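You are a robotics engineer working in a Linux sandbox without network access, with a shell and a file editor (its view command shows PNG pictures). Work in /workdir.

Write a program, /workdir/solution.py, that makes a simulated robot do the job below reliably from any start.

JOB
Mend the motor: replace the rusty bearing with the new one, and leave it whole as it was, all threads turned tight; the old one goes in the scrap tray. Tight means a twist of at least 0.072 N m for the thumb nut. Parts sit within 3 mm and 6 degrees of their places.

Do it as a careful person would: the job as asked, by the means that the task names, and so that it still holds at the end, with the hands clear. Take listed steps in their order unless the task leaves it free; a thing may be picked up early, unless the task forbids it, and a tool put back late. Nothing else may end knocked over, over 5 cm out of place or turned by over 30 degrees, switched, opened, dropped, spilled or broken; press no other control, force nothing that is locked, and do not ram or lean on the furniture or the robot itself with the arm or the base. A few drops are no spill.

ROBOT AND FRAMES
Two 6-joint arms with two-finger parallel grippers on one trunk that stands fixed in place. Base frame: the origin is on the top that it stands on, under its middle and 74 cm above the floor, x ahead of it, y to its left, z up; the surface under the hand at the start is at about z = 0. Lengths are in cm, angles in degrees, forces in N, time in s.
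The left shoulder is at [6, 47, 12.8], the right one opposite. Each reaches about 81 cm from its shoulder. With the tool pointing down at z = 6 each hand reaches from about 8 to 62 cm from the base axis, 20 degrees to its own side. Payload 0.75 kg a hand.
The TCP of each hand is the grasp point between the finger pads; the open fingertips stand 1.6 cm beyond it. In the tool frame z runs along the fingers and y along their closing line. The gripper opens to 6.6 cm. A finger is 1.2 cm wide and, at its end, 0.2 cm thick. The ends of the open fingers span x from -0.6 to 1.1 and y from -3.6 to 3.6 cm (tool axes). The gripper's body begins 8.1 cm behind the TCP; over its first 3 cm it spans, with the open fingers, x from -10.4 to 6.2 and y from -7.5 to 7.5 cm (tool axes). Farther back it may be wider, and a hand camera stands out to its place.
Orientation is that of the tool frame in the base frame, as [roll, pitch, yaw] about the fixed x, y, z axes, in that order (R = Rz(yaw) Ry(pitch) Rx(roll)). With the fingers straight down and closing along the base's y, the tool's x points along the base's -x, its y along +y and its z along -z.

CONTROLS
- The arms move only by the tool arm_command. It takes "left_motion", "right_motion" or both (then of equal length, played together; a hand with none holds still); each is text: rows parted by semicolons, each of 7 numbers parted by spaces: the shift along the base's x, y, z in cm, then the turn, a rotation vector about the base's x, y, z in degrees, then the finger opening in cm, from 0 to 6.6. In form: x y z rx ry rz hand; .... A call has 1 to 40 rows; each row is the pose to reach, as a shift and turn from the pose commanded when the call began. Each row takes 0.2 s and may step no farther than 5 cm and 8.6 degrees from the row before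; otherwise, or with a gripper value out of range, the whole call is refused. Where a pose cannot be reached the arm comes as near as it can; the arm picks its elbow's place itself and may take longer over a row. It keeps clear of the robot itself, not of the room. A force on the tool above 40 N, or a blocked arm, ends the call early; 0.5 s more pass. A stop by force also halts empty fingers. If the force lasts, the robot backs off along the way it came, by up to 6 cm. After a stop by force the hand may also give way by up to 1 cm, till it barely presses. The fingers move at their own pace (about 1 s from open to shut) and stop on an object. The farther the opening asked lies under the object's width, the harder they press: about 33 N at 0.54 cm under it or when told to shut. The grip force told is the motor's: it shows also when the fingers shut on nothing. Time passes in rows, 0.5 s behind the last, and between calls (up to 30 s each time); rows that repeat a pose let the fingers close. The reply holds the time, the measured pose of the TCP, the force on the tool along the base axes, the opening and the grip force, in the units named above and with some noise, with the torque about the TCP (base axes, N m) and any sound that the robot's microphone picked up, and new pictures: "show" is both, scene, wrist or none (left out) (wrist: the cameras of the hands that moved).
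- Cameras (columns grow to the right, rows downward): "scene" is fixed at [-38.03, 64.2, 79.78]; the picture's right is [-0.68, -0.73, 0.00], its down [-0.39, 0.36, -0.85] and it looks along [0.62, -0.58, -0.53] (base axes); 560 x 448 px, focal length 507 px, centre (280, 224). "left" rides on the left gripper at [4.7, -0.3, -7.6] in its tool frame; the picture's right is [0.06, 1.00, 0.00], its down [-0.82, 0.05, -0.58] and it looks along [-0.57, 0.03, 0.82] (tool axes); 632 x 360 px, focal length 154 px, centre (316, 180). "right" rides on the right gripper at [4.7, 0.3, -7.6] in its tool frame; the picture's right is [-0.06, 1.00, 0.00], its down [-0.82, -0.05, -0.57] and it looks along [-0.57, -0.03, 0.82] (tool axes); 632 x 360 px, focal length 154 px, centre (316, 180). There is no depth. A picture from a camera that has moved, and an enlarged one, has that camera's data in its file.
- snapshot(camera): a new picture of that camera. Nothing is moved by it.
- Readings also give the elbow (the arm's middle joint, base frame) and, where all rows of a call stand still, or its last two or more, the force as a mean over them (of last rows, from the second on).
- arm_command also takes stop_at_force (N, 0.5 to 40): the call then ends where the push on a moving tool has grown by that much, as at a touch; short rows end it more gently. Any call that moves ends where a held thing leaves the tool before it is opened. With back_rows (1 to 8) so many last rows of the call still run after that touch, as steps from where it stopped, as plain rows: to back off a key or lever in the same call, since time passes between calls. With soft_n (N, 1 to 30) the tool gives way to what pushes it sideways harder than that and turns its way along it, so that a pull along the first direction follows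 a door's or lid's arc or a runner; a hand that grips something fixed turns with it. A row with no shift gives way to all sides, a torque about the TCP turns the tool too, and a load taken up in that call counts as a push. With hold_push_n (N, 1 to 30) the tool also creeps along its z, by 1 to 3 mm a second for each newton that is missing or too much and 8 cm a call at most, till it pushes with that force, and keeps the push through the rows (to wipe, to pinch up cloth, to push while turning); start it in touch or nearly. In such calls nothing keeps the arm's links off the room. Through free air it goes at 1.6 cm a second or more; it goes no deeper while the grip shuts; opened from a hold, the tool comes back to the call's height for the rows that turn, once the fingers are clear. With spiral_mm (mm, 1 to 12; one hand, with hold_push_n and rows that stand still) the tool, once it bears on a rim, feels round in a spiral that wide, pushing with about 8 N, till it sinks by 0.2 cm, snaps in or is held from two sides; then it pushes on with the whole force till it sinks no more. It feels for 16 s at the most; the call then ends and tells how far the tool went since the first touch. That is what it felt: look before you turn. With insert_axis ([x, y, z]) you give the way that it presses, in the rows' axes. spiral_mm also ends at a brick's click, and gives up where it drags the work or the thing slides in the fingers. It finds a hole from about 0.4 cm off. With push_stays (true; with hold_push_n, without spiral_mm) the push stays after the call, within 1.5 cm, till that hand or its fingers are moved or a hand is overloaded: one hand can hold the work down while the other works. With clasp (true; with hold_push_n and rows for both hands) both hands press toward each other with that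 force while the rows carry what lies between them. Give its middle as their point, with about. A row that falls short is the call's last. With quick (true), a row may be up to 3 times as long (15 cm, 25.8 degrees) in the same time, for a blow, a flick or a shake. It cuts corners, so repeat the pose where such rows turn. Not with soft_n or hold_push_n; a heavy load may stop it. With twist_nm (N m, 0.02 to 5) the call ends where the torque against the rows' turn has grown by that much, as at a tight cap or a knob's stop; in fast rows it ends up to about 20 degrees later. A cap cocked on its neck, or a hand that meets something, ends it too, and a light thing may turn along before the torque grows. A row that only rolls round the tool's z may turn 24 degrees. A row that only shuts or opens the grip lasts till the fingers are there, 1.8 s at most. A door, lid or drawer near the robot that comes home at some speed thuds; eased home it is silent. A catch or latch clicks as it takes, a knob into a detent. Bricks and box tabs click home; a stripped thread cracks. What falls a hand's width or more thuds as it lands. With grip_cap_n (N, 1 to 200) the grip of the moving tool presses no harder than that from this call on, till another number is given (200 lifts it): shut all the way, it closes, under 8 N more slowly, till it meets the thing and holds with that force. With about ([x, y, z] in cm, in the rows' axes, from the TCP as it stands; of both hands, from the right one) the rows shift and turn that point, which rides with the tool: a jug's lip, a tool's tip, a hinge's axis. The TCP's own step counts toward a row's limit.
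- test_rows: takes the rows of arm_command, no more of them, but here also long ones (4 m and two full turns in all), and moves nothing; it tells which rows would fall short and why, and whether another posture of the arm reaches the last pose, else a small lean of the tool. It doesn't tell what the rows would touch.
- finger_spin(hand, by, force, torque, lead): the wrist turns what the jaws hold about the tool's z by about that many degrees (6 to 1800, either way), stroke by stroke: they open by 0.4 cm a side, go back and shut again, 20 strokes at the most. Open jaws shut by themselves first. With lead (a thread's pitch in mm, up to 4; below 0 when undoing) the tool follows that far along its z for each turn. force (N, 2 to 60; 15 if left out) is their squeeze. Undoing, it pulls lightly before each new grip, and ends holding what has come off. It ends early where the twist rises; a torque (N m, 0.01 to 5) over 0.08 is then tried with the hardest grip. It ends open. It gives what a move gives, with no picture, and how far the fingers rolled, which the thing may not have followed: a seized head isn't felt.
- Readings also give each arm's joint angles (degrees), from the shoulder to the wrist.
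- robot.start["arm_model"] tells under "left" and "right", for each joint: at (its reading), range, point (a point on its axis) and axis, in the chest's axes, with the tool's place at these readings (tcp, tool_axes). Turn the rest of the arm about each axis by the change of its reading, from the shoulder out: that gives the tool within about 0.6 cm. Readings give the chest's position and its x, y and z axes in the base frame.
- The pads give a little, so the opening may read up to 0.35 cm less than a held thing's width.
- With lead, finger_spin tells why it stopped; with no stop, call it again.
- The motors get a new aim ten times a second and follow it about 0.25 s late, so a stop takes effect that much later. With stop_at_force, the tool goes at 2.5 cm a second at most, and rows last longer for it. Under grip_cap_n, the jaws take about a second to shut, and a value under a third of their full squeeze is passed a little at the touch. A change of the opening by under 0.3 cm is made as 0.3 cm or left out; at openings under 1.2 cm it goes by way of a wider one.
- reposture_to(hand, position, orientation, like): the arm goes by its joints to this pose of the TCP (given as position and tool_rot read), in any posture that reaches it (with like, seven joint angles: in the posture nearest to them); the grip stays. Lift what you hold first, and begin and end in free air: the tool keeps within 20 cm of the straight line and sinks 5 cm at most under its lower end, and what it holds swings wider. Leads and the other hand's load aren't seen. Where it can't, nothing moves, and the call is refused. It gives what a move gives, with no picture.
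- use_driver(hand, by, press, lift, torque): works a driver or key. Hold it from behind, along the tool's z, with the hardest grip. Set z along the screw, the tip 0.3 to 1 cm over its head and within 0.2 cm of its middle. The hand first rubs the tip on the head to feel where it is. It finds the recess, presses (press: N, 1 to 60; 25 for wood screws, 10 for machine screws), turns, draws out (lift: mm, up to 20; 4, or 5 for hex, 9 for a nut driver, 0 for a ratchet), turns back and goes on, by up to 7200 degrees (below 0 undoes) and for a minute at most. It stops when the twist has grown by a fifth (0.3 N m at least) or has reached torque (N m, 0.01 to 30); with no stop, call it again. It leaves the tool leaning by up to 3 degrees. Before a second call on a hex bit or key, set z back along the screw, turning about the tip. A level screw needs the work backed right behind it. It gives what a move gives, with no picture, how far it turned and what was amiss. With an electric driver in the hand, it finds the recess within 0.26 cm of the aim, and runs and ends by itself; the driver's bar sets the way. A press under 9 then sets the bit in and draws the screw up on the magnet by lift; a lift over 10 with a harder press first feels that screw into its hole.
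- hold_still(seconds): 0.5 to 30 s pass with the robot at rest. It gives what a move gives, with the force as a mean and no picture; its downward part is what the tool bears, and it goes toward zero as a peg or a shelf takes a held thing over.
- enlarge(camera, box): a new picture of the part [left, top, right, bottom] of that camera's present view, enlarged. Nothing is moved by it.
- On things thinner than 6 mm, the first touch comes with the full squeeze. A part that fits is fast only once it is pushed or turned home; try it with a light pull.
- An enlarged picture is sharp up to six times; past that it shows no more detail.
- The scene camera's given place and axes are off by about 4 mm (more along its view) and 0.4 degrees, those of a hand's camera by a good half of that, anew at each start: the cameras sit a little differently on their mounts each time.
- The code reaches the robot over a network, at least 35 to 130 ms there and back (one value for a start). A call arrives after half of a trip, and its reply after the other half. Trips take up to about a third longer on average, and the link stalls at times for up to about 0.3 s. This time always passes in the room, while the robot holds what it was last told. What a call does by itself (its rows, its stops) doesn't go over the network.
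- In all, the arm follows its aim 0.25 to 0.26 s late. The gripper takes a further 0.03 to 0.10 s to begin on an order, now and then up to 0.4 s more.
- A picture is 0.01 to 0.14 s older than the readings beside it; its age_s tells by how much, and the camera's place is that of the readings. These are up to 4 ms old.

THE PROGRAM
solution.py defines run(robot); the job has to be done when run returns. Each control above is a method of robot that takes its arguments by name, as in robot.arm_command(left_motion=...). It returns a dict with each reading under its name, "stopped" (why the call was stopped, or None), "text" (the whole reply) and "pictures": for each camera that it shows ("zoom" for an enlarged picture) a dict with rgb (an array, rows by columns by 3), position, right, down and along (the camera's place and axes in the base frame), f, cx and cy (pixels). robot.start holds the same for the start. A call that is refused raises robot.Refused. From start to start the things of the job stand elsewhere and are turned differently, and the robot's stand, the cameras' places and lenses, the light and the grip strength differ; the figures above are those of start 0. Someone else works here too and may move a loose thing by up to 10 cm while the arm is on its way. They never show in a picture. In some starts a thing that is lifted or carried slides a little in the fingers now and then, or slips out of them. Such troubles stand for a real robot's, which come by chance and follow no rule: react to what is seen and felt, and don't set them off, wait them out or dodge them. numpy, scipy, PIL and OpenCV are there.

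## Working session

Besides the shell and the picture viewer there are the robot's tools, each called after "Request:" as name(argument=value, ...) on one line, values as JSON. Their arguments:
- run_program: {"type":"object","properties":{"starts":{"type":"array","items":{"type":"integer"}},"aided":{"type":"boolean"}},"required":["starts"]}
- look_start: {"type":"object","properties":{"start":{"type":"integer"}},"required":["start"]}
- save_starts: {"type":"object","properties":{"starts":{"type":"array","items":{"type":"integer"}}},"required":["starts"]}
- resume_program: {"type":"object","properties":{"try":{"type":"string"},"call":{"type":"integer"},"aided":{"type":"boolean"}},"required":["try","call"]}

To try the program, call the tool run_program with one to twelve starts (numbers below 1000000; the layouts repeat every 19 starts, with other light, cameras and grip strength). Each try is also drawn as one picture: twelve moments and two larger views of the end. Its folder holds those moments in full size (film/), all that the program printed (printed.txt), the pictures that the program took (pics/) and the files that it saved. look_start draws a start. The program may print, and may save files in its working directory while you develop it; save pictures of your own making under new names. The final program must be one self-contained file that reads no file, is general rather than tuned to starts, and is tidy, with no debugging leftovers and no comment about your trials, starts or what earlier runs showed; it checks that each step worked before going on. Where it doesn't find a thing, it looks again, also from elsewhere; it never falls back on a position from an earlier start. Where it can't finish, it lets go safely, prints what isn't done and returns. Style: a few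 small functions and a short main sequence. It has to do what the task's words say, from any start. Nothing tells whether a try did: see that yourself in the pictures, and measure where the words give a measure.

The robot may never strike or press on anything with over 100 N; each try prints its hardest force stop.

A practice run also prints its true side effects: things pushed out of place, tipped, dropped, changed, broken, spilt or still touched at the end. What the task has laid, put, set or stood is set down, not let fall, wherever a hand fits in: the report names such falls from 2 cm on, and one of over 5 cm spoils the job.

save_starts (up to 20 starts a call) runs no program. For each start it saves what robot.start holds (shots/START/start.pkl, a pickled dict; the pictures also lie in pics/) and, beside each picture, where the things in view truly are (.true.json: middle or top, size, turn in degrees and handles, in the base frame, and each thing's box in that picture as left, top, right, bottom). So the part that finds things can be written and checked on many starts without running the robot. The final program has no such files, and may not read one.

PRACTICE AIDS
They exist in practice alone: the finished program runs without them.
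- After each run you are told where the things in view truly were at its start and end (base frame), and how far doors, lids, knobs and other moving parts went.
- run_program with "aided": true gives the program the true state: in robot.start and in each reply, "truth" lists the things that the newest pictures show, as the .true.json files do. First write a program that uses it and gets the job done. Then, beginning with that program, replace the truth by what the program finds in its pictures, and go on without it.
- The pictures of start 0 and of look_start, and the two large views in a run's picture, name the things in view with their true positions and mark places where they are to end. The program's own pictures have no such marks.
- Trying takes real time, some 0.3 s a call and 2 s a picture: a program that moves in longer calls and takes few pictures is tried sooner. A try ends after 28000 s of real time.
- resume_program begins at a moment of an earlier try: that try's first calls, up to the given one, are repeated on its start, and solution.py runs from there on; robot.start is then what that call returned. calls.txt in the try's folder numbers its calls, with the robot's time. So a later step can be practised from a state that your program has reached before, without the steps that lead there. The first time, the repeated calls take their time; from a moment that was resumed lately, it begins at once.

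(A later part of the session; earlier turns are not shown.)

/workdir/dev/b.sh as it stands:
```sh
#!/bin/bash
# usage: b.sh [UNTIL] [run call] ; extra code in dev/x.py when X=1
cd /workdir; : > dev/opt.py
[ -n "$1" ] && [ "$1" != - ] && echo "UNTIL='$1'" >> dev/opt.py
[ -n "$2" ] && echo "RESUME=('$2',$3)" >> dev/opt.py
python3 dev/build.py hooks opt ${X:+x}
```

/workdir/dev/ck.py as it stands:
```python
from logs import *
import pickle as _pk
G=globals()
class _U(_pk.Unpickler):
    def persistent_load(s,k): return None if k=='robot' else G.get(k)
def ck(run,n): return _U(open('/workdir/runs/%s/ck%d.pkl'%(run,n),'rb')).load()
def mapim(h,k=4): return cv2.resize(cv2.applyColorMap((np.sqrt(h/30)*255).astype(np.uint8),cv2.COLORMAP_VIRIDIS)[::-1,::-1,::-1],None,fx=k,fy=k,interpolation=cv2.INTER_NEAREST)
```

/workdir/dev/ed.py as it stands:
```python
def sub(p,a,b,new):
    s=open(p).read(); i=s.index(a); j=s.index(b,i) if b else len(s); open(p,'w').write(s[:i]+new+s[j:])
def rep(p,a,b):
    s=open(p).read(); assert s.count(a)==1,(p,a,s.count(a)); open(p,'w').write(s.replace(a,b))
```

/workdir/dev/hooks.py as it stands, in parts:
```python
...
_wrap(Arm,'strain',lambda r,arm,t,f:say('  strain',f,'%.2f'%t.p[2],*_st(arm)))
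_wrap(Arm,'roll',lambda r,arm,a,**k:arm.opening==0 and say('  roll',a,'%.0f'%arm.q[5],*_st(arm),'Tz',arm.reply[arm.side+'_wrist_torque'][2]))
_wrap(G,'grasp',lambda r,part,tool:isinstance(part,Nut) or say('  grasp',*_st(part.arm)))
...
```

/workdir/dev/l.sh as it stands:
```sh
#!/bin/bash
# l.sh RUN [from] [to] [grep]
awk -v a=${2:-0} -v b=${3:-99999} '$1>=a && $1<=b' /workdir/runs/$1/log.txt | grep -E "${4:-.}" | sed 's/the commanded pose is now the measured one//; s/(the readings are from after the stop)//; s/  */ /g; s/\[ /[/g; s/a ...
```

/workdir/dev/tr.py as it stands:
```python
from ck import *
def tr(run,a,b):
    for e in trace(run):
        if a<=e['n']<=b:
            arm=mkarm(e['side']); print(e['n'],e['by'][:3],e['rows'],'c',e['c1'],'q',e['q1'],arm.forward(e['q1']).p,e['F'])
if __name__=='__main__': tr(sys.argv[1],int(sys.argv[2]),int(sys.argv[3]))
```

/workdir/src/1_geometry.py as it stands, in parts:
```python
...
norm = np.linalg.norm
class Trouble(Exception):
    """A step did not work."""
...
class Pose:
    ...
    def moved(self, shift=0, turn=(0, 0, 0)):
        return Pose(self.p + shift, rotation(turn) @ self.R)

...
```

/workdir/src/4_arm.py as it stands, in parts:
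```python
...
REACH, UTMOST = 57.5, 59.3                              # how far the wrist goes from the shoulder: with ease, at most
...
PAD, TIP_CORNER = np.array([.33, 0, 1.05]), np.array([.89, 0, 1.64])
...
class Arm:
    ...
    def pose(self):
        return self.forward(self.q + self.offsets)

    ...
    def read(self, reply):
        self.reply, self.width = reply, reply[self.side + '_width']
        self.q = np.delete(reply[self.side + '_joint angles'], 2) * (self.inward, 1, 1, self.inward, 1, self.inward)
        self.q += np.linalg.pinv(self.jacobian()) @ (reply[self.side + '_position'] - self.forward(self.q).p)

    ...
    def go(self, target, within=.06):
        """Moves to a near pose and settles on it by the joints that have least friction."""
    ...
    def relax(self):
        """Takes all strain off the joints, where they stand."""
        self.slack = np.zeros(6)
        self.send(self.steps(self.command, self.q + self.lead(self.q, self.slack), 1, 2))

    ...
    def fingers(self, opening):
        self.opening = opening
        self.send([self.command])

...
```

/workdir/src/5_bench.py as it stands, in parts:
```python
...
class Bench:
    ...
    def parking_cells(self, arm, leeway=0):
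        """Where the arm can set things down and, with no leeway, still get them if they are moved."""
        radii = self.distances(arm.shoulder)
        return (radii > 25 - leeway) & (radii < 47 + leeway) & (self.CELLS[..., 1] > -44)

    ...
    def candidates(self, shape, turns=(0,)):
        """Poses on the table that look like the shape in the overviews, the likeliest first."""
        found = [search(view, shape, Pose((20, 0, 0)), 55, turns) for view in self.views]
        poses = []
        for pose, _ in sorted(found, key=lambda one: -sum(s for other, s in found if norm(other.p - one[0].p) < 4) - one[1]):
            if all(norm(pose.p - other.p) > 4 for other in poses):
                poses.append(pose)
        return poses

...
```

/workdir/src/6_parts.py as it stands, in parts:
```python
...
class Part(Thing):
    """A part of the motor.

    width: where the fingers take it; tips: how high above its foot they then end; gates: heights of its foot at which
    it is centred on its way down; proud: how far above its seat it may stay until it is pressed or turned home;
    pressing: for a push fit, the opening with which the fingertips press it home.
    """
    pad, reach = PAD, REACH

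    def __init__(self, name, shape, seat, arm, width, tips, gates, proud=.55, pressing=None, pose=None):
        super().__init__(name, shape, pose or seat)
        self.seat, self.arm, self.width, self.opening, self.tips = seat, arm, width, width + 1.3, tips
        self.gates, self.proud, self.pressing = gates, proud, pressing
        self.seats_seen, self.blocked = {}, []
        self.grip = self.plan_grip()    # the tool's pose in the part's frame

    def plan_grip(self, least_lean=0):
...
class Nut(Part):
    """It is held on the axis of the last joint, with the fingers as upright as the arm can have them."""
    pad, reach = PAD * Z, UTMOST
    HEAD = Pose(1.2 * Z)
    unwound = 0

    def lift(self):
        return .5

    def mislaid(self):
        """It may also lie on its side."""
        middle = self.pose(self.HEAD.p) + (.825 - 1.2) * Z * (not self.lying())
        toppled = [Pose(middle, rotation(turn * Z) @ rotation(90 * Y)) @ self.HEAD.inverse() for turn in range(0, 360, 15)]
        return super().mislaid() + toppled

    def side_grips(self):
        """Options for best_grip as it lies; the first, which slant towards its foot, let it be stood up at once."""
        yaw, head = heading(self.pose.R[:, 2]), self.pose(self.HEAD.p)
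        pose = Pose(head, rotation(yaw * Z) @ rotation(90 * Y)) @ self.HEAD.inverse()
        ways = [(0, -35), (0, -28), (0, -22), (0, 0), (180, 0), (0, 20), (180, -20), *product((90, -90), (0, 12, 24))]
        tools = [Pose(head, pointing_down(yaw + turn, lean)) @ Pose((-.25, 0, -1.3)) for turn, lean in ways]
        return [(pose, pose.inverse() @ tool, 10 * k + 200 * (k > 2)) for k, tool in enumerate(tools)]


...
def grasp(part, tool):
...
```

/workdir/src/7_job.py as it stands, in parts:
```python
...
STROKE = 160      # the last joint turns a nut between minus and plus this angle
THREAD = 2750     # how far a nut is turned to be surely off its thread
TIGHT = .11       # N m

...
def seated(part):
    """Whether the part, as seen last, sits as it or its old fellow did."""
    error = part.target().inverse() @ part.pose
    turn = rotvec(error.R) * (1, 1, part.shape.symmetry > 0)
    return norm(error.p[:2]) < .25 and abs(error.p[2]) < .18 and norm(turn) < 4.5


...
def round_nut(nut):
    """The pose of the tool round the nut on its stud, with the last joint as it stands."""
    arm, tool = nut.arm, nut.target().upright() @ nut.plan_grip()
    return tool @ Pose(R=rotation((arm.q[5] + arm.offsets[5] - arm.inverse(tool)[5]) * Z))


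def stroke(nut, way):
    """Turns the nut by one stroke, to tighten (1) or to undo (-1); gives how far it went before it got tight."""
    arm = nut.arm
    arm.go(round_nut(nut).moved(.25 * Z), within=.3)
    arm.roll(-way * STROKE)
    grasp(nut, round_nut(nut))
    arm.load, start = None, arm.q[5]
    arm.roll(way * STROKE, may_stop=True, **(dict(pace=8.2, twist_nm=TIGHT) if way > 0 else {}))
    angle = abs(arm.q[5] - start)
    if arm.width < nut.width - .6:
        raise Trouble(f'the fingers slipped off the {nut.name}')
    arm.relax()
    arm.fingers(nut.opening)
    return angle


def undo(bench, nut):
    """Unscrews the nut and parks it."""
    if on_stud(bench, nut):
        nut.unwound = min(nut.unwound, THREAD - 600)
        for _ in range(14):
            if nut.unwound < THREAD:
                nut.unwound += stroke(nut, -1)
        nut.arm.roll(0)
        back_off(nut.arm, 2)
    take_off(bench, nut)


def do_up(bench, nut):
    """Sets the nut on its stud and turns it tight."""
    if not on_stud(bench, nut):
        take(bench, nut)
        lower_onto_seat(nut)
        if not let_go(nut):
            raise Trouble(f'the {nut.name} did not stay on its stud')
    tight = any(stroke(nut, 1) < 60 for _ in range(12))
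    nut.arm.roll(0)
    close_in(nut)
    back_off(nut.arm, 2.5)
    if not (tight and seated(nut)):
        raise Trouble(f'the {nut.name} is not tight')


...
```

```bash
cd /workdir; cat > /tmp/e.py <<'EOF'
exec(open('dev/ed.py').read())
p='src/7_job.py'
rep(p,"THREAD = 2750 ","THREAD = 2400 ")
rep(p,"TIGHT = .11       # N m","TIGHT = .11       # N m: the twist asked for, and the last joint's friction on top")
rep(p,"abs(error.p[2]) < .18 and","abs(error.p[2]) < part.leeway and")
sub(p,"def stroke(","def undo(",'''def take_hold(nut, roll):
    nut.arm.go(round_nut(nut).moved(.25 * Z), within=.3)
    nut.arm.roll(roll)
    grasp(nut, round_nut(nut))
    nut.arm.load = None


def release(nut):
    if nut.arm.width < nut.width - .6:
        raise Trouble(f'the fingers slipped off the {nut.name}')
    nut.arm.relax()
    nut.arm.fingers(nut.opening)


def stroke(nut, way):
    """Turns the nut by one stroke, to tighten (1) or to undo (-1); gives how far it went before it got tight."""
    take_hold(nut, -way * STROKE)
    nut.arm.roll(way * STROKE, may_stop=True, **(dict(pace=8.2, twist_nm=TIGHT) if way > 0 else {}))
    angle = way * nut.arm.q[5] + STROKE
    release(nut)
    return angle


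def twist_home(nut):
    """Turns the nut on in small steps; tells whether it bore more than the twist that is asked for."""
    arm, borne = nut.arm, 0
    take_hold(nut, -20)
    for roll in range(-15, 41, 5):
        arm.roll(roll)
        borne += -arm.pose.R[:, 2] @ arm.reply[arm.side + '_wrist_torque'] > TIGHT
        if borne == 3:
            break
    release(nut)
    return borne == 3


''')
rep(p,"""    tight = any(stroke(nut, 1) < 60 for _ in range(12))
    nut.arm.roll(0)
""","""    tight = any(stroke(nut, 1) < 2 * STROKE - 10 and twist_home(nut) for _ in range(12))
""")
p='src/6_parts.py'
rep(p,"    pad, reach = PAD, REACH\n","    pad, reach, leeway = PAD, REACH, .18\n")
rep(p,"    pad, reach = PAD * Z, UTMOST\n","    pad, reach, leeway = PAD * Z, UTMOST, .33\n")
p='src/5_bench.py'
rep(p,"            if all(norm(pose.p - other.p) > 4 for other in poses):","            if pose.p[0] > -14 and all(norm(pose.p - other.p) > 4 for other in poses):")
rep(p,"& (self.CELLS[..., 1] > -44)","& (self.CELLS[..., :2] > (-5, -44)).all(2)")
p='dev/hooks.py'
rep(p,"""'Tz',arm.reply[arm.side+'_wrist_torque'][2]))""","""'Tz',arm.reply[arm.side+'_wrist_torque'][2],'%.2f'%(-arm.pose.R[:,2]@arm.reply[arm.side+'_wrist_torque'])))""")
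EOF
python3 /tmp/e.py; dev/b.sh -
```

```text
1438 lines
```

Request:
run_program(starts=[27,19,20,24,30,32,34,37,38,39,40,41], aided=true)

```text
start 27: the program ran to its end; ended at 1318 s after 1056 calls; force stops 1, the hardest at 42 N; side effects: none; picture: runs/049_start27/film.png
truly, at the start (base frame, cm): new bearing middle [26.4, -14.2, 0.8], turned 32.0 degrees; fan wheel middle [30.0, 4.0, 14.8], turned -90.0 degrees; thumb nut middle [27.3, -0.7, 12.5], turned -90.0 degrees; fan cowl middle [30.0, 4.0, 14.3], turned -90.0 degrees; scrap tray top [33.1, -34.3, 0.4], turned -74.0 degrees; scrap tray middle [33.1, -34.3, 1.4], turned -74.0 degrees; leaflet middle [54.9, -1.4, 13.3], turned -92.0 degrees
truly, at the end (base frame, cm): fan wheel middle [30.0, 4.0, 14.8], turned -89.0 degrees; thumb nut middle [27.3, 8.7, 12.5], turned -77.0 degrees; fan cowl middle [30.0, 4.0, 14.3], turned -90.0 degrees; rusty bearing middle [33.8, -34.6, 1.2], turned -105.0 degrees; scrap tray top [33.1, -34.3, 0.4], turned -74.0 degrees; scrap tray middle [33.1, -34.3, 1.4], turned -74.0 degrees
finished take the hands away 1056 1317.7
[]

start 19: the program ran to its end; ended at 1264 s after 1009 calls; force stops 0; side effects: none; picture: runs/049_start19/film.png
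truly, at the start (base frame, cm): new bearing middle [9.5, -6.6, 0.8], turned -85.0 degrees; fan wheel middle [25.0, -1.0, 14.8], turned -90.0 degrees; thumb nut middle [30.4, -1.0, 12.5], turned -90.0 degrees; fan cowl middle [25.0, -1.0, 14.3], turned -90.0 degrees; scrap tray top [22.8, -25.6, 0.4], turned 146.0 degrees; scrap tray middle [22.8, -25.6, 1.4], turned 146.0 degrees; leaflet middle [49.1, -6.4, 13.3], turned -87.0 degrees
truly, at the end (base frame, cm): fan wheel middle [25.0, -1.0, 14.8], turned -88.0 degrees; thumb nut middle [30.4, -1.0, 12.5], turned -96.0 degrees; thumb nut middle [22.3, 3.7, 12.5], turned -86.0 degrees; thumb nut middle [22.3, -5.7, 12.5], turned -83.0 degrees; fan cowl middle [25.0, -1.0, 14.3], turned -90.0 degrees; rusty bearing middle [22.9, -25.6, 1.2], turned -90.0 degrees; scrap tray top [22.8, -25.6, 0.4], turned 146.0 degrees; scrap tray middle [22.8, -25.6, 1.4], turned 146.0 degrees
finished take the hands away 1009 1264.2
[]

start 20: the program ran to its end; ended at 1412 s after 1131 calls; force stops 3, the hardest at 43 N; side effects: none; picture: runs/049_start20/film.png
truly, at the start (base frame, cm): new bearing middle [26.3, -12.2, 0.8], turned -168.0 degrees; fan wheel middle [30.0, 4.0, 14.8], turned -90.0 degrees; thumb nut middle [27.3, -0.7, 12.5], turned -90.0 degrees; fan cowl middle [30.0, 4.0, 14.3], turned -90.0 degrees; scrap tray top [37.4, -21.8, 0.4], turned -65.0 degrees; scrap tray middle [37.4, -21.8, 1.4], turned -65.0 degrees; leaflet middle [53.3, 12.6, 13.3], turned -88.0 degrees
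truly, at the end (base frame, cm): fan wheel middle [30.0, 4.0, 14.8], turned -90.0 degrees; thumb nut middle [27.3, 8.7, 12.5], turned -78.0 degrees; thumb nut middle [27.3, -0.7, 12.5], turned -75.0 degrees; fan cowl middle [30.0, 4.0, 14.3], turned -90.0 degrees; rusty bearing middle [37.5, -21.7, 1.2], turned -90.0 degrees; scrap tray top [37.4, -21.8, 0.4], turned -65.0 degrees; scrap tray middle [37.4, -21.8, 1.4], turned -65.0 degrees; leaflet middle [53.3, 12.6, 13.3], turned -88.0 degrees
finished take the hands away 1131 1412.1
[]

start 24: the program ran to its end; ended at 1409 s after 1093 calls; force stops 1, the hardest at 40 N; side effects: none; picture: runs/049_start24/film.png
truly, at the start (base frame, cm): new bearing middle [20.4, -3.3, 0.8], turned 157.0 degrees; fan wheel middle [35.0, 4.0, 14.8], turned -90.0 degrees; fan cowl middle [35.0, 4.0, 14.3], turned -90.0 degrees; scrap tray top [28.6, -24.4, 0.4], turned -117.0 degrees; scrap tray middle [28.6, -24.4, 1.4], turned -117.0 degrees; leaflet middle [60.8, 12.3, 13.3], turned -94.0 degrees
truly, at the end (base frame, cm): new bearing middle [35.0, 4.0, 12.2], turned 157.0 degrees; fan wheel middle [35.0, 4.0, 14.8], turned -91.0 degrees; thumb nut middle [40.4, 4.0, 12.5], turned -70.0 degrees; thumb nut middle [32.3, 8.7, 12.5], turned -86.0 degrees; thumb nut middle [32.3, -0.7, 12.5], turned -75.0 degrees; fan cowl middle [35.0, 4.0, 14.3], turned -90.0 degrees; rusty bearing middle [29.0, -26.6, 1.2], turned -90.0 degrees; scrap tray top [29.2, -24.7, 0.4], turned -117.0 degrees; scrap tray middle [29.2, -24.7, 1.4], turned -117.0 degrees; leaflet middle [60.8, 12.3, 13.3], turned -94.0 degrees
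finished take the hands away 1093 1409.3
[]

start 30: the program ran to its end; ended at 1324 s after 1036 calls; force stops 1, the hardest at 40 N; side effects: none; picture: runs/049_start30/film.png
truly, at the start (base frame, cm): new bearing middle [23.8, -13.4, 0.8], turned -116.0 degrees; fan wheel middle [25.0, 4.0, 14.8], turned -90.0 degrees; thumb nut middle [22.3, 8.7, 12.5], turned -90.0 degrees; thumb nut middle [22.3, -0.7, 12.5], turned -90.0 degrees; fan cowl middle [25.0, 4.0, 14.3], turned -90.0 degrees; scrap tray top [-0.2, -16.7, 0.4], turned 13.0 degrees; leaflet middle [48.5, 3.0, 13.3], turned -84.0 degrees; scrap tray middle [-0.2, -16.7, 1.4], turned 13.0 degrees
truly, at the end (base frame, cm): fan wheel middle [25.0, 4.0, 14.8], turned -88.0 degrees; thumb nut middle [22.3, 8.7, 12.5], turned -79.0 degrees; fan cowl middle [25.0, 4.0, 14.3], turned -90.0 degrees; rusty bearing middle [0.7, -16.8, 1.2], turned -90.0 degrees; scrap tray top [0.5, -17.0, 0.4], turned 13.0 degrees
finished take the hands away 1036 1324.4
[]

start 32: the program ran to its end; ended at 1493 s after 1082 calls; force stops 1, the hardest at 40 N; side effects: none; picture: runs/049_start32/film.png
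truly, at the start (base frame, cm): new bearing middle [17.5, -2.3, 0.8], turned 57.0 degrees; fan wheel middle [35.0, 4.0, 14.8], turned -90.0 degrees; fan cowl middle [35.0, 4.0, 14.3], turned -90.0 degrees; scrap tray top [39.5, -14.5, 0.4], turned 36.0 degrees; scrap tray middle [39.5, -14.5, 1.4], turned 36.0 degrees; leaflet middle [62.2, 6.3, 13.3], turned -88.0 degrees
truly, at the end (base frame, cm): new bearing middle [35.0, 4.0, 12.2], turned 57.0 degrees; fan wheel middle [35.0, 4.0, 14.8], turned -91.0 degrees; thumb nut middle [40.4, 4.0, 12.5], turned -132.0 degrees; thumb nut middle [32.3, 8.7, 12.5], turned -80.0 degrees; thumb nut middle [32.3, -0.7, 12.5], turned -139.0 degrees; fan cowl middle [35.0, 4.0, 14.3], turned -90.0 degrees; rusty bearing middle [39.7, -15.2, 1.2], turned -90.0 degrees; scrap tray top [39.5, -14.6, 0.4], turned 36.0 degrees; scrap tray middle [39.5, -14.6, 1.4], turned 36.0 degrees
finished take the hands away 1082 1492.8
[]

start 34: the program ran to its end; ended at 1431 s after 1055 calls; force stops 4, the hardest at 57 N; side effects: mo cowl on the floor; picture: runs/049_start34/film.png
truly, at the start (base frame, cm): new bearing middle [42.6, -17.3, 0.8], turned -76.0 degrees; fan wheel middle [35.0, -6.0, 14.8], turned -90.0 degrees; fan cowl middle [35.0, -6.0, 14.3], turned -90.0 degrees; scrap tray top [13.5, -9.1, 0.4], turned -15.0 degrees; scrap tray middle [13.5, -9.1, 1.4], turned -15.0 degrees
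truly, at the end (base frame, cm): end shield middle [35.7, -6.0, 12.1], turned -90.0 degrees; fan wheel middle [35.0, -6.0, 14.8], turned -142.0 degrees; thumb nut middle [40.4, -6.0, 12.5], turned -89.0 degrees; thumb nut middle [32.3, -1.3, 12.5], turned -79.0 degrees; thumb nut middle [32.3, -10.7, 12.5], turned -79.0 degrees; fan collar middle [35.0, -6.0, 16.5], turned -82.0 degrees; rusty bearing middle [13.3, -9.1, 1.2], turned -90.0 degrees; scrap tray top [13.5, -9.0, 0.4], turned -15.0 degrees
GAVE UP in fit the fan cowl stopped in row 4 (right hand): the force on the tool passed its limit at 40 N (the readings are from after the stop); the commanded pose is now the measured one
['54 the motor was not found', '1001 stopped in row 6 (right hand): the held thing left', '1039 stopped in row 8 (right hand): the force on the to', '1043 stopped in row 4 (right hand): the force on the to', '1047 stopped in row 4 (right hand): the force on the to', '1051 stopped in row 4 (right hand): the force on the to']

start 37: the program ran to its end; ended at 1390 s after 1055 calls; force stops 0; side effects: none; picture: runs/049_start37/film.png
truly, at the start (base frame, cm): new bearing middle [22.5, 16.2, 0.8], turned 100.0 degrees; fan wheel middle [30.0, 4.0, 14.8], turned -90.0 degrees; fan cowl middle [30.0, 4.0, 14.3], turned -90.0 degrees; scrap tray top [28.7, -33.4, 0.4], turned -79.0 degrees; scrap tray middle [28.7, -33.4, 1.4], turned -79.0 degrees; leaflet middle [54.8, 7.8, 13.3], turned -94.0 degrees
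truly, at the end (base frame, cm): end shield middle [30.7, 4.0, 12.1], turned -90.0 degrees; fan wheel middle [30.0, 4.0, 14.8], turned -89.0 degrees; thumb nut middle [35.4, 4.0, 12.5], turned -76.0 degrees; thumb nut middle [27.3, 8.7, 12.5], turned -68.0 degrees; thumb nut middle [27.3, -0.7, 12.5], turned -89.0 degrees; fan cowl middle [30.0, 4.0, 14.3], turned -92.0 degrees; rusty bearing middle [28.8, -33.5, 1.2], turned -105.0 degrees; scrap tray top [28.7, -33.4, 0.4], turned -79.0 degrees; scrap tray middle [28.7, -33.4, 1.4], turned -79.0 degrees
finished take the hands away 1055 1390.1
['573 stopped in row 7 (left hand): the held thing left ']

start 38: the program ran to its end; ended at 1330 s after 1036 calls; force stops 0; side effects: none; picture: runs/049_start38/film.png
truly, at the start (base frame, cm): new bearing middle [9.5, -6.6, 0.8], turned -85.0 degrees; fan wheel middle [25.0, -1.0, 14.8], turned -90.0 degrees; fan cowl middle [25.0, -1.0, 14.3], turned -90.0 degrees; scrap tray top [22.8, -25.6, 0.4], turned 146.0 degrees; scrap tray middle [22.8, -25.6, 1.4], turned 146.0 degrees; leaflet middle [49.1, -6.4, 13.3], turned -87.0 degrees
truly, at the end (base frame, cm): fan wheel middle [25.0, -1.0, 14.8], turned -90.0 degrees; thumb nut middle [30.4, -1.0, 12.5], turned -89.0 degrees; thumb nut middle [22.3, 3.7, 12.5], turned -70.0 degrees; thumb nut middle [22.3, -5.7, 12.5], turned -81.0 degrees; fan cowl middle [25.0, -1.0, 14.3], turned -91.0 degrees; rusty bearing middle [22.9, -25.7, 1.2], turned -89.0 degrees; scrap tray top [22.8, -25.6, 0.4], turned 146.0 degrees; scrap tray middle [22.8, -25.6, 1.4], turned 146.0 degrees
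finished take the hands away 1036 1329.4
[]

start 39: the program ran to its end; ended at 1288 s after 1039 calls; force stops 2, the hardest at 43 N; side effects: none; picture: runs/049_start39/film.png
truly, at the start (base frame, cm): new bearing middle [26.3, -12.2, 0.8], turned -168.0 degrees; fan wheel middle [30.0, 4.0, 14.8], turned -90.0 degrees; fan cowl middle [30.0, 4.0, 14.3], turned -90.0 degrees; scrap tray top [37.4, -21.8, 0.4], turned -65.0 degrees; scrap tray middle [37.4, -21.8, 1.4], turned -65.0 degrees; leaflet middle [53.3, 12.6, 13.3], turned -88.0 degrees
truly, at the end (base frame, cm): fan wheel middle [30.0, 4.0, 14.8], turned -89.0 degrees; thumb nut middle [27.3, 8.7, 12.5], turned -77.0 degrees; fan cowl middle [30.0, 4.0, 14.3], turned -90.0 degrees; rusty bearing middle [37.6, -22.2, 1.2], turned -91.0 degrees; scrap tray top [37.8, -22.1, 0.4], turned -65.0 degrees; scrap tray middle [37.8, -22.1, 1.4], turned -65.0 degrees; leaflet middle [53.3, 12.6, 13.3], turned -88.0 degrees
finished take the hands away 1039 1287.7
[]

start 40: the program ran to its end; ended at 1331 s after 1044 calls; force stops 0; side effects: none; picture: runs/049_start40/film.png
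truly, at the start (base frame, cm): new bearing middle [4.1, -19.2, 0.8], turned 98.0 degrees; fan wheel middle [25.0, 4.0, 14.8], turned -90.0 degrees; fan cowl middle [25.0, 4.0, 14.3], turned -90.0 degrees; scrap tray top [31.2, -19.5, 0.4], turned 88.0 degrees; scrap tray middle [31.2, -19.5, 1.4], turned 88.0 degrees; leaflet middle [50.7, 0.4, 13.3], turned -96.0 degrees
truly, at the end (base frame, cm): fan wheel middle [25.0, 4.0, 14.8], turned -90.0 degrees; thumb nut middle [22.3, 8.7, 12.5], turned -76.0 degrees; fan cowl middle [25.0, 4.0, 14.3], turned -91.0 degrees; rusty bearing middle [31.4, -19.1, 1.2], turned -90.0 degrees; scrap tray top [31.2, -19.5, 0.4], turned 88.0 degrees; scrap tray middle [31.2, -19.5, 1.4], turned 88.0 degrees
finished take the hands away 1044 1330.5
['595 the end shield did not come up']

start 41: the program ran to its end; ended at 1403 s after 1098 calls; force stops 2, the hardest at 40 N; side effects: none; picture: runs/049_start41/film.png
truly, at the start (base frame, cm): new bearing middle [24.8, -10.1, 0.8], turned -172.0 degrees; fan wheel middle [30.0, 4.0, 14.8], turned -90.0 degrees; thumb nut middle [35.4, 4.0, 12.5], turned -90.0 degrees; thumb nut middle [27.3, -0.7, 12.5], turned -90.0 degrees; fan cowl middle [30.0, 4.0, 14.3], turned -90.0 degrees; scrap tray top [36.6, -18.0, 0.4], turned 171.0 degrees; scrap tray middle [36.6, -18.0, 1.4], turned 171.0 degrees; leaflet middle [56.2, 11.5, 13.3], turned -92.0 degrees
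truly, at the end (base frame, cm): fan wheel middle [30.0, 4.0, 14.8], turned -88.0 degrees; thumb nut middle [27.3, 8.7, 12.5], turned -69.0 degrees; thumb nut middle [27.3, -0.7, 12.5], turned -95.0 degrees; fan cowl middle [30.0, 4.0, 14.3], turned -92.0 degrees; rusty bearing middle [36.7, -18.0, 1.2], turned -90.0 degrees; scrap tray top [36.6, -18.0, 0.4], turned 171.0 degrees; scrap tray middle [36.6, -18.0, 1.4], turned 171.0 degrees; leaflet middle [56.2, 11.5, 13.3], turned -92.0 degrees
finished take the hands away 1098 1402.9
[]
```

```bash
cd /workdir; dev/l.sh 049_start34 0 110; echo ...; dev/l.sh 049_start34 975
```

```text
 4 3.8 ===== 0 find the motor
 42 43.3 motor [34.98 -10.12 -1.78] [-10.3 -6.75 -46.79] 0.47
 44 49.5 motor [36.49 -9.02 -0.98] [-4.75 -4.52 -20.81] 0.45
 46 57.1 motor [32.04 -8.64 -1.23] [-7.54 5.3 -23.24] 0.44
 48 63.2 motor [38.06 -10.21 -2.84] [-2.44 -7.68 -29.89] 0.50
 50 68.9 motor [37.04 -11.74 -2.14] [-6.96 -5.41 -27.41] 0.44
 52 75.9 motor [32.74 -8.81 -1.29] [-5.82 4.13 -21.32] 0.43
 54 82.8 motor [36.09 -10.32 -3.05] [-3.42 -0.97 -37.24] 0.49
 54 82.8 TROUBLE the motor was not found
 94 130.6 motor [34.22 -6.6 -0.37] [-0.28 0.53 -1.8 ] 0.93
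 96 133.3 motor [34.81 -6.23 -0.02] [0.27 -0.08 -1.84] 0.91
 98 137.7 motor [34.96 -6.52 -0.01] [-0.32 -0.24 -1.48] 0.90
 100 140.5 motor [35.3 -6.13 -0.04] [0.05 -0.28 -0.44] 0.89
 100 140.5 solve [35.33 -6.04 0. ] 0.05 [array([-0.06, 0.58, -1.45, 0.73, 0.83, -1.6 ]), array([0., 0., 0., 0., 0., 0.])] [0.47 0.81 0.48 0.55]
 108 152.2 motor [32.83 -3.83 -0. ] [2.6 2.02 2.03] 0.92
 110 155.2 motor [34.87 -6.35 0.07] [0.32 -0. 0.1 ] 0.93
...
 975 1340.0 strain -4 19.24 [35.35 -5.85 19.14] F [2.6 3.7 11.8] w1.15
 976 1341.0 strain -7 18.93 [35.36 -5.86 19.13] F [5.5 8. 20.5] w1.15
 977 1341.8 strain -10 18.93 [35.35 -5.88 19.12] F [-0.7 -1. 14.9] w1.15
 978 1342.6 HEARD snap
 978 1342.6 strain -13 18.93 [35.28 -5.85 19.02] F [0.7 0.8 16. ] w1.15
 982 1346.0 look collar r 2 [34.82 -6.45 16.08] tilt [0.1 0.2] yaw 0.0 0.86/1.00 rel [0.34 0.03 4.89] w3.25 true [35.0, -6.0] foot 15.9 tilt 0 yaw -82.0
 984 1347.5 look collar r 0.5 [34.84 -6.45 16.15] tilt [0.2 -0. ] yaw 0.0 0.90/1.00 rel [0.38 -0.02 2.07] w3.25 true [35.0, -6.0] foot 15.9 tilt 0 yaw -82.0
 985 1348.6 ===== 18 fit the fan cowl
 990 1354.9 look fan cowl r 2 [30.48 -29.76 0.05] tilt [0. -0.3] yaw -20.1 0.94/1.00 rel [3.24 0.04 13.76] w4.35 true [30.7, -29.5] foot 0.0 tilt 0 yaw -110.0
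 992 1356.3 look fan cowl r 0.5 [30.51 -29.76 0.03] tilt [-0. -0.3] yaw -20.1 0.85/1.00 rel [2.81 -0.07 10.56] w4.35 true [30.7, -29.5] foot 0.0 tilt 0 yaw -110.0
 994 1358.6 grasp [30.59 -29.74 10.58] F [1. 1. 9.6] w2.87
 996 1359.6 look fan cowl r 0.4 [30.32 -29.94 1.36] tilt [0.1 -0. ] yaw -20.2 0.84/1.00 rel [2.65 0.03 10.2 ] w2.87 true [30.6, -29.6] foot 1.2 tilt 0 yaw -110.0
 999 1365.5 STOP  row 6 (right hand): the held thing left the tool; 
1000 1366.6 HEARD thud
1001 1367.4 HEARD thud
1001 1367.4 TROUBLE stopped in row 6 (right hand): the held thing left the tool; 
1006 1371.3 MISS fan cowl r 2.5 [32.03 -8.42 -0.82] tilt [0.1 -0.9] yaw -0.1 0.31/0.56 rel [1.07 1.38 28.52] w6.60 true [78.0, 15.8] foot -74.0 tilt 180 yaw 151.0
1009 1373.6 MISS fan cowl r 2.5 [27.45 -13.7 0. ] tilt [0. 0.] yaw -0.1 0.00/0.17 rel [-0.1 -0.31 27.47] w6.60 true [78.0, 15.8] foot -74.0 tilt 180 yaw 151.0
1036 1406.3 survey
1037 1409.5 STOP  row 8 (right hand): the force on the tool passed its limit at 57 N ; 
1039 1411.5 TROUBLE stopped in row 8 (right hand): the force on the tool passed its limit at 57 N ; 
1041 1414.6 STOP  row 4 (right hand): the force on the tool passed its limit at 40 N ; 
1043 1416.5 TROUBLE stopped in row 4 (right hand): the force on the tool passed its limit at 40 N ; 
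1045 1419.5 STOP  row 4 (right hand): the force on the tool passed its limit at 40 N ; 
1047 1421.5 TROUBLE stopped in row 4 (right hand): the force on the tool passed its limit at 40 N ; 
1049 1424.5 STOP  row 4 (right hand): the force on the tool passed its limit at 40 N ; 
1051 1426.5 TROUBLE stopped in row 4 (right hand): the force on the tool passed its limit at 40 N ; 
```

View /workdir/runs/049_start34/film.png

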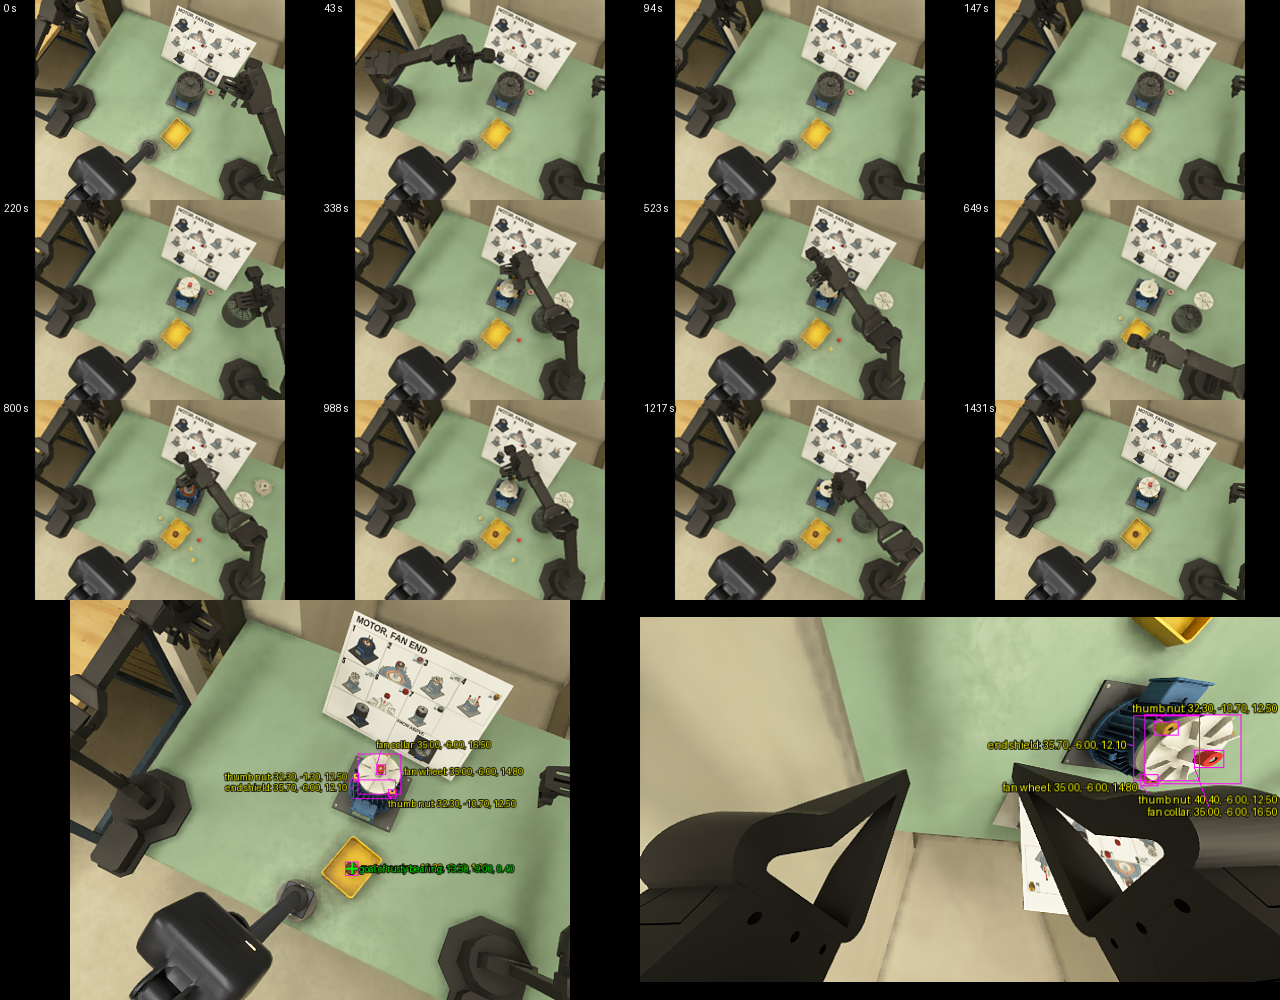

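```bash
cd /workdir; sed -n '992,1003p;1036,1040p' runs/049_start34/calls.txt | cut -c1-260; cd dev; python3 tr.py 049_start34 993 1002; python3 tr.py 049_start34 1036 1044; cd ..; dev/l.sh 049_start34 110 975 "cowl|TROUBLE|STOP.*(force|left the)|grasp"
```

```text
992 1356.5 s enlarge
993 1357.4 s arm_command
994 1358.6 s arm_command
995 1359.6 s arm_command
996 1359.8 s enlarge
997 1361.7 s arm_command
998 1363.1 s arm_command
999 1365.5 s arm_command
1000 1366.6 s hold_still
1001 1367.4 s reposture_to
1002 1368.2 s arm_command
1003 1370.1 s arm_command
1036 1406.6 s snapshot
1037 1409.5 s arm_command
1038 1410.7 s hold_still
1039 1411.5 s reposture_to
1040 1412.3 s arm_command
993 ['follow', 'go', 'new'] 1 c [ 34.38 -14.56 131.5    3.06  47.32  -1.31] q [ 34.64 -14.68 131.41   3.07  47.8   -1.1 ] [ 30.47 -29.13  10.61] [1.1, 0.5, 5.1]
994 ['fingers', 'grasp', 'new'] 1 c [ 34.38 -14.56 131.5    3.06  47.32  -1.31] q [ 34.53 -14.54 131.49   3.11  47.57  -1.3 ] [ 30.52 -29.16  10.51] [1.0, 1.0, 9.6]
995 ['follow', 'line', 'pick_up'] 2 c [ 34.38 -17.27 128.86   3.15  51.43  -1.53] q [ 34.4  -15.81 129.91   3.2   51.01  -1.5 ] [ 30.33 -29.29  11.76] [-0.3, 0.1, -7.7]
997 ['follow', 'line', 'travel'] 6 c [ 34.37 -16.53  94.1    3.31  91.55  -1.77] q [ 34.29 -16.5   95.35   3.29  91.04  -1.7 ] [ 30.24 -29.08  29.43] [-5.7, -3.6, -7.6]
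998 ['follow', 'line', 'travel'] 4 c [ 54.1  -11.78  89.14   3.58  98.72  -2.47] q [ 53.79 -11.69  90.06   3.59  98.47  -2.6 ] [ 22.86 -21.88  29.53] [-3.6, -5.9, -7.7]
1002 ['relax', 'recover', 'persist'] 1 c [54.01 13.08 59.62  3.5  93.78 -2.2 ] q [54.02 14.09 59.95  3.51 93.86 -2.2 ] [32.1  -8.98 29.21] [-1.1, -2.8, -3.9]
1040 ['relax', 'recover', 'persist'] 1 c [-28.76   2.05  72.92   3.92 114.3   -2.4 ] q [-28.77   2.86  73.26   3.92 114.29  -2.4 ] [ 35.48 -61.77  30.06] [-0.7, 1.0, -1.0]
1044 ['relax', 'recover', 'persist'] 1 c [-29.12   3.08  71.46   5.29 116.74  -2.3 ] q [-29.13   3.91  71.82   5.29 116.74  -2.2 ] [ 35.39 -61.5   30.29] [-0.4, 0.0, -1.6]
 143 197.5 ===== 1 take off the fan cowl
 147 206.0 look fan cowl r 2 [34.82 -6.42 9.28] tilt [0. -0.1] yaw 0.0 0.90/1.00 rel [3.44 -0.17 13.11] w4.30 true [35.0, -6.0] foot 9.2 tilt 0 yaw -90.0
 149 207.3 look fan cowl r 0.5 [34.82 -6.4 9.27] tilt [0. -0.2] yaw 0.0 0.87/1.00 rel [2.94 0.19 10.82] w4.30 true [35.0, -6.0] foot 9.2 tilt 0 yaw -90.0
 151 209.4 grasp [34.93 -6.35 19.84] F [7.4 6.9 -0.6] w2.87
 157 215.8 look fan cowl r 0.4 [34.47 -6.4 18.95] tilt [0.6 0.5] yaw -0.4 0.83/1.00 rel [2.91 -0.03 10.14] w2.87 true [34.8, -5.9] foot 18.7 tilt 1 yaw -90.0
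 157 215.8 park fan cowl [30.5 -30. 0. ]
 161 221.9 look fan cowl r 0.4 [30.01 -30.44 3.77] tilt [2.7 1.1] yaw -20.2 0.86/1.00 rel [3. 0.05 10.48] w2.87 true [30.5, -30.0] foot 3.2 tilt 3 yaw -110.0
 168 229.9 look fan cowl r 0.6 [30.53 -29.76 0.06] tilt [-0. -0.2] yaw -20.1 0.87/1.00 rel [3.06 0.08 10.47] w4.27 true [30.7, -29.5] foot 0.0 tilt 0 yaw -110.0
 177 239.7 grasp [35.03 -6.21 18.09] F [1.3 1.5 -0.4] w1.88
 211 277.3 grasp [34.99 -6.28 16.07] F [1.3 1.6 0.7] w2.07
 475 676.1 grasp [34.98 -6.29 14.04] F [3. 4.1 -0.5] w4.22
 506 715.6 grasp [35.05 -6.17 13.32] F [8.3 11.2 2.8] w3.07
 542 759.7 grasp [42.33 -17.83 2.28] F [0.2 -0.4 3.4] w3.09
 594 830.0 grasp [57.82 -43.32 3.13] F [4.1 -0.8 5.6] w4.19
 900 1245.3 grasp [46.33 -35.89 2.34] F [3. 1.3 5.1] w2.07
 931 1279.3 grasp [15.43 -21. 1.92] F [1.5 1.3 3.2] w1.87
```

```bash
cd /workdir; grep -B3 -H "STOP.*left the tool" runs/0[34]*/log.txt | sed 's/runs.//; s/.log.txt//; s/  */ /g; s/the commanded pose is now the measured one//; s/arm_command stopped in//' | cut -c1-200 | grep -v "^--" | tail -70
```

```text
033_start0- 882 985.6 look end shield l 0.5 [41.2 31.9 -0.05] tilt [0.1 0.2] yaw 46.2 0.82/1.00 rel [0.45 0.02 3.12] w5.63 true [41.7, 31.7] foot 0.0 tilt 0 yaw -45.0
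033_start0- 887 990.5 grasp [41.46 31.74 2.98] F [ 0.2 -0.5 0.8] w4.22
033_start0- 889 991.4 look end shield l 0.4 [40.89 32.03 0.99] tilt [0.3 0. ] yaw 46.3 0.81/1.00 rel [0.41 0. 2.98] w4.22 true [41.4, 31.8] foot 1.0 tilt 0 yaw -44.0
033_start0: 890 993.5 STOP  row 4 (left hand): the held thing left the tool; 
033_start6- 406 428.4 go err [-0.03 -0.03 -0.18] 0.2
033_start6- 408 432.7 roll -160 -159 [40.14 -1.12 14.5 ] F [ 0.2 1.6 -1.8] w1.53 Tz 0.0
033_start6- 421 445.6 go err [0.04 0. 0.59] 0.3
033_start6: 423 448.8 STOP  row 6 (right hand): the held thing left the tool; 
039_start0- 573 777.0 MISS scrap tray r 3 [ 26.86 -22.89 0.73] tilt [ 0.1 -0. ] yaw 53.9 0.24/0.55 rel [-0.93 1.3 13.75] w3.07 true [22.8, -25.6] foot 0.0 tilt 0 yaw 146.0
039_start0- 573 777.0 TROUBLE the scrap tray was not found
039_start0- 577 780.8 look rusty bearing r 0.4 [ 27.54 -21.24 19.4 ] tilt [0.4 0.3] yaw 135.1 0.84/1.00 rel [ 0.35 -0.01 2.73] w3.07 true [26.7, -21.7] foot 19.4 tilt 0 yaw 55.0
039_start0: 579 786.4 STOP  row 13 (right hand): the held thing left the tool; 
039_start6- 490 630.8 look end shield l 2 [34.38 -0.85 10.91] tilt [0.2 0.2] yaw 0.1 0.76/0.95 rel [2.54 0.01 6.66] w5.63 true [35.7, -1.0] foot 10.6 tilt 0 yaw -90.0
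039_start6- 492 636.7 look end shield l 0.5 [34.39 -0.85 10.92] tilt [0.1 0.2] yaw -0.1 0.74/1.00 rel [0.75 0.01 2.79] w5.63 true [35.7, -1.0] foot 10.6 tilt 0 yaw -90.0
039_start6- 496 640.8 grasp [34.42 -0.92 14.08] F [ 1.2 -3.6 0.2] w4.22
039_start6: 497 643.6 STOP  row 8 (left hand): the held thing left the tool; 
040_start11- 238 304.9 look first thumb nut l 0.5 [30.39 4.24 12.21] tilt [-0.8 1.6] yaw 0.0 0.82/1.00 rel [ 0.09 -0. 3.08] w3.01 true [30.4, 4.0] foot 12.1 tilt 0 yaw -103.0
040_start11- 244 310.0 look first thumb nut l 0.4 [30.42 4.28 14.57] tilt [ 1. -0.3] yaw 0.4 0.80/1.00 rel [ 0.01 -0.01 2.38] w1.52 true [30.5, 4.0] foot 14.5 tilt 0 yaw -102.0
040_start11- 244 310.0 park first thumb nut [ 8. 15. 0.]
040_start11: 245 312.2 STOP  row 2 (left hand): the held thing left the tool; 
040_start11- 247 314.1 TROUBLE stopped in row 2 (left hand): the held thing left the tool; 
040_start11- 251 316.6 look first thumb nut l 2 [30.32 4.3 12.27] tilt [-1. 1.4] yaw 0.0 0.86/1.00 rel [ 0.22 -0.05 4.5 ] w3.01 true [30.4, 4.0] foot 12.1 tilt 0 yaw -99.0
040_start11- 253 317.8 look first thumb nut l 0.5 [30.35 4.24 12.23] tilt [-1. 1.8] yaw 0.0 0.84/1.00 rel [-0.11 -0.01 2.69] w3.01 true [30.4, 4.0] foot 12.1 tilt 0 yaw -99.0
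040_start11: 258 324.6 STOP  row 6 (left hand): the held thing left the tool; 
041_start15- 993 1387.3 look fan cowl r 0.5 [ 35.04 -32.36 0.08] tilt [-0.1 -0.1] yaw -27.7 0.89/1.00 rel [ 2.67 -0.07 10.51] w4.26 true [35.0, -31.9] foot 0.0 tilt 0 yaw -117.0
041_start15- 997 1391.0 grasp [ 35.06 -32.29 10.72] F [ 0.5 -1. 4.4] w2.88
041_start15- 999 1392.0 look fan cowl r 0.4 [ 34.73 -32.36 0.11] tilt [-0.2 -0.1] yaw -27.9 0.89/1.00 rel [ 3.03 -0.02 11.33] w2.97 true [34.7, -31.9] foot 0.0 tilt 0 yaw -118.0
041_start15:1000 1394.2 STOP  row 5 (right hand): the held thing left the tool; 
041_start6- 275 342.2 park first thumb nut [17.5 -6. 0. ]
041_start6- 276 344.7 STOP  row 4 (right hand): the force on the tool passed its limit at 40 N (the readings are from after the stop); 
041_start6- 278 346.6 TROUBLE stopped in row 4 (right hand): the force on the tool passed its limit at 40 N (the readings are from after the stop); 
041_start6: 281 349.8 STOP  row 3 (right hand): the held thing left the tool; 
045_start5- 207 272.2 roll -160 -159 [40.86 3.97 13.96] F [-9.9 11.7 0.1] w1.52 Tz 0.02
045_start5- 212 282.4 roll -160 -159 [40.85 3.94 13.99] F [-13.3 16. -3.6] w1.54 Tz 0.0
045_start5- 218 294.2 roll -160 -159 [40.92 3.89 14. ] F [ 8.9 -12.8 10.8] w1.53 Tz -0.05
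045_start5: 225 304.7 STOP  row 6 (left hand): the held thing left the tool; 
045_start5- 489 699.9 look end shield l 2 [35.49 3.95 10.77] tilt [-0.2 0. ] yaw -0.8 0.82/0.92 rel [1.29 0.06 6.08] w5.62 true [35.7, 4.0] foot 10.6 tilt 0 yaw -91.0
045_start5- 491 704.7 look end shield l 0.5 [35.51 3.94 10.73] tilt [-0.3 0.1] yaw -0.9 0.75/0.90 rel [ 0.65 -0.02 3.59] w5.62 true [35.7, 4.0] foot 10.6 tilt 0 yaw -91.0
045_start5- 495 709.6 grasp [35.63 3.82 13.79] F [ 1.9 -1.9 0.1] w4.20
045_start5: 496 712.1 STOP  row 8 (left hand): the held thing left the tool; 
045_start7- 542 722.4 look new bearing l 0.5 [22.71 17.2 0.15] tilt [-0.4 0.3] yaw 0.0 0.77/1.00 rel [ 0.69 -0.01 2.19] w4.50 true [22.4, 17.4] foot 0.0 tilt 0 yaw -71.0
045_start7- 552 731.1 grasp [22.62 17.26 2.19] F [-2.1 5.2 4.8] w3.10
045_start7- 554 732.1 look new bearing l 0.4 [22.59 17.37 1.55] tilt [-0. 0.4] yaw -0.4 0.70/1.00 rel [0.6 0.02 1.97] w3.10 true [22.3, 17.6] foot 1.4 tilt 0 yaw -71.0
045_start7: 555 736.5 STOP  row 6 (left hand): the held thing left the tool; 
047_start27- 210 268.6 roll -160 -159 [34.99 4.08 14.05] F [-5.7 7.2 -0.8] w1.51 Tz 0.02
047_start27- 216 279.2 roll -160 -159 [35.02 3.92 14.19] F [-0.7 1.6 0.5] w1.51 Tz -0.01
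047_start27- 225 292.1 roll -160 -159 [35.1 3.98 14.45] F [-5.2 6.7 -2.3] w1.51 Tz -0.05
047_start27: 235 304.4 STOP  row 5 (left hand): the held thing left the tool; 
047_start36- 98 124.2 strain 8 21.77 [24.85 3.9 22.07] F [-2.6 5.5 -8.8] w2.91
047_start36- 100 126.2 look fan cowl l 0.4 [24.76 4.31 18.69] tilt [-0.1 0.2] yaw -0.3 0.80/1.00 rel [ 1.4 0. 10.4] w2.91 true [25.0, 4.1] foot 18.6 tilt 0 yaw -90.0
047_start36- 100 126.2 park fan cowl [32. 45. 0.]
047_start36: 103 134.2 STOP  row 5 (left hand): the held thing left the tool; 
047_start36- 512 691.9 strain 8 15.29 [24.79 4.31 14.46] F [ -3.7 -10.9 -20.3] w3.10
047_start36- 513 692.9 strain 8 15.79 [24.79 4.33 15.07] F [ -3.3 -7.7 -15. ] w3.10
047_start36- 514 693.6 strain 8 16.29 [24.92 4.46 16.47] F [-2.1 -3.2 -8.8] w3.10
047_start36: 515 695.7 STOP  row 4 (right hand): the held thing left the tool; 
047_start36- 674 865.1 look end shield l 0.5 [-4.42 23.87 0.11] tilt [0. 0.4] yaw -45.9 0.77/1.00 rel [ 0.43 -0.02 3.26] w5.63 true [-3.9, 23.2] foot 0.0 tilt 0 yaw -136.0
047_start36- 676 867.9 grasp [-4.5 23.68 3.07] F [-0.1 -3.9 10.7] w4.22
047_start36- 678 868.9 look end shield l 0.4 [-4.2 24.25 1.42] tilt [ 0. -0.1] yaw -45.9 0.78/1.00 rel [0.25 0.01 2.94] w4.22 true [-3.7, 23.5] foot 1.3 tilt 0 yaw -136.0
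047_start36: 679 871.3 STOP  row 5 (left hand): the held thing left the tool; 
049_start34- 992 1356.3 look fan cowl r 0.5 [ 30.51 -29.76 0.03] tilt [-0. -0.3] yaw -20.1 0.85/1.00 rel [ 2.81 -0.07 10.56] w4.35 true [30.7, -29.5] foot 0.0 tilt 0 yaw -110.0
049_start34- 994 1358.6 grasp [ 30.59 -29.74 10.58] F [1. 1. 9.6] w2.87
049_start34- 996 1359.6 look fan cowl r 0.4 [ 30.32 -29.94 1.36] tilt [ 0.1 -0. ] yaw -20.2 0.84/1.00 rel [ 2.65 0.03 10.2 ] w2.87 true [30.6, -29.6] foot 1.2 tilt 0 yaw -110.0
049_start34: 999 1365.5 STOP  row 6 (right hand): the held thing left the tool; 
049_start37- 566 769.5 look end shield l 0.5 [45.89 40.99 0.2 ] tilt [-0.1 -0.1] yaw 52.5 0.81/1.00 rel [ 0.33 -0.02 3.49] w5.61 true [46.2, 41.8] foot 0.0 tilt 0 yaw -37.0
049_start37- 568 772.3 grasp [46.18 40.92 3.21] F [-1.2 -0.1 4.8] w4.20
049_start37- 570 773.3 look end shield l 0.4 [45.44 41.07 1.21] tilt [ 0.8 -0.2] yaw 52.1 0.84/1.00 rel [0.38 0.01 3.03] w4.20 true [45.8, 41.9] foot 0.9 tilt 1 yaw -37.0
049_start37: 571 776.1 STOP  row 7 (left hand): the held thing left the tool; 
```

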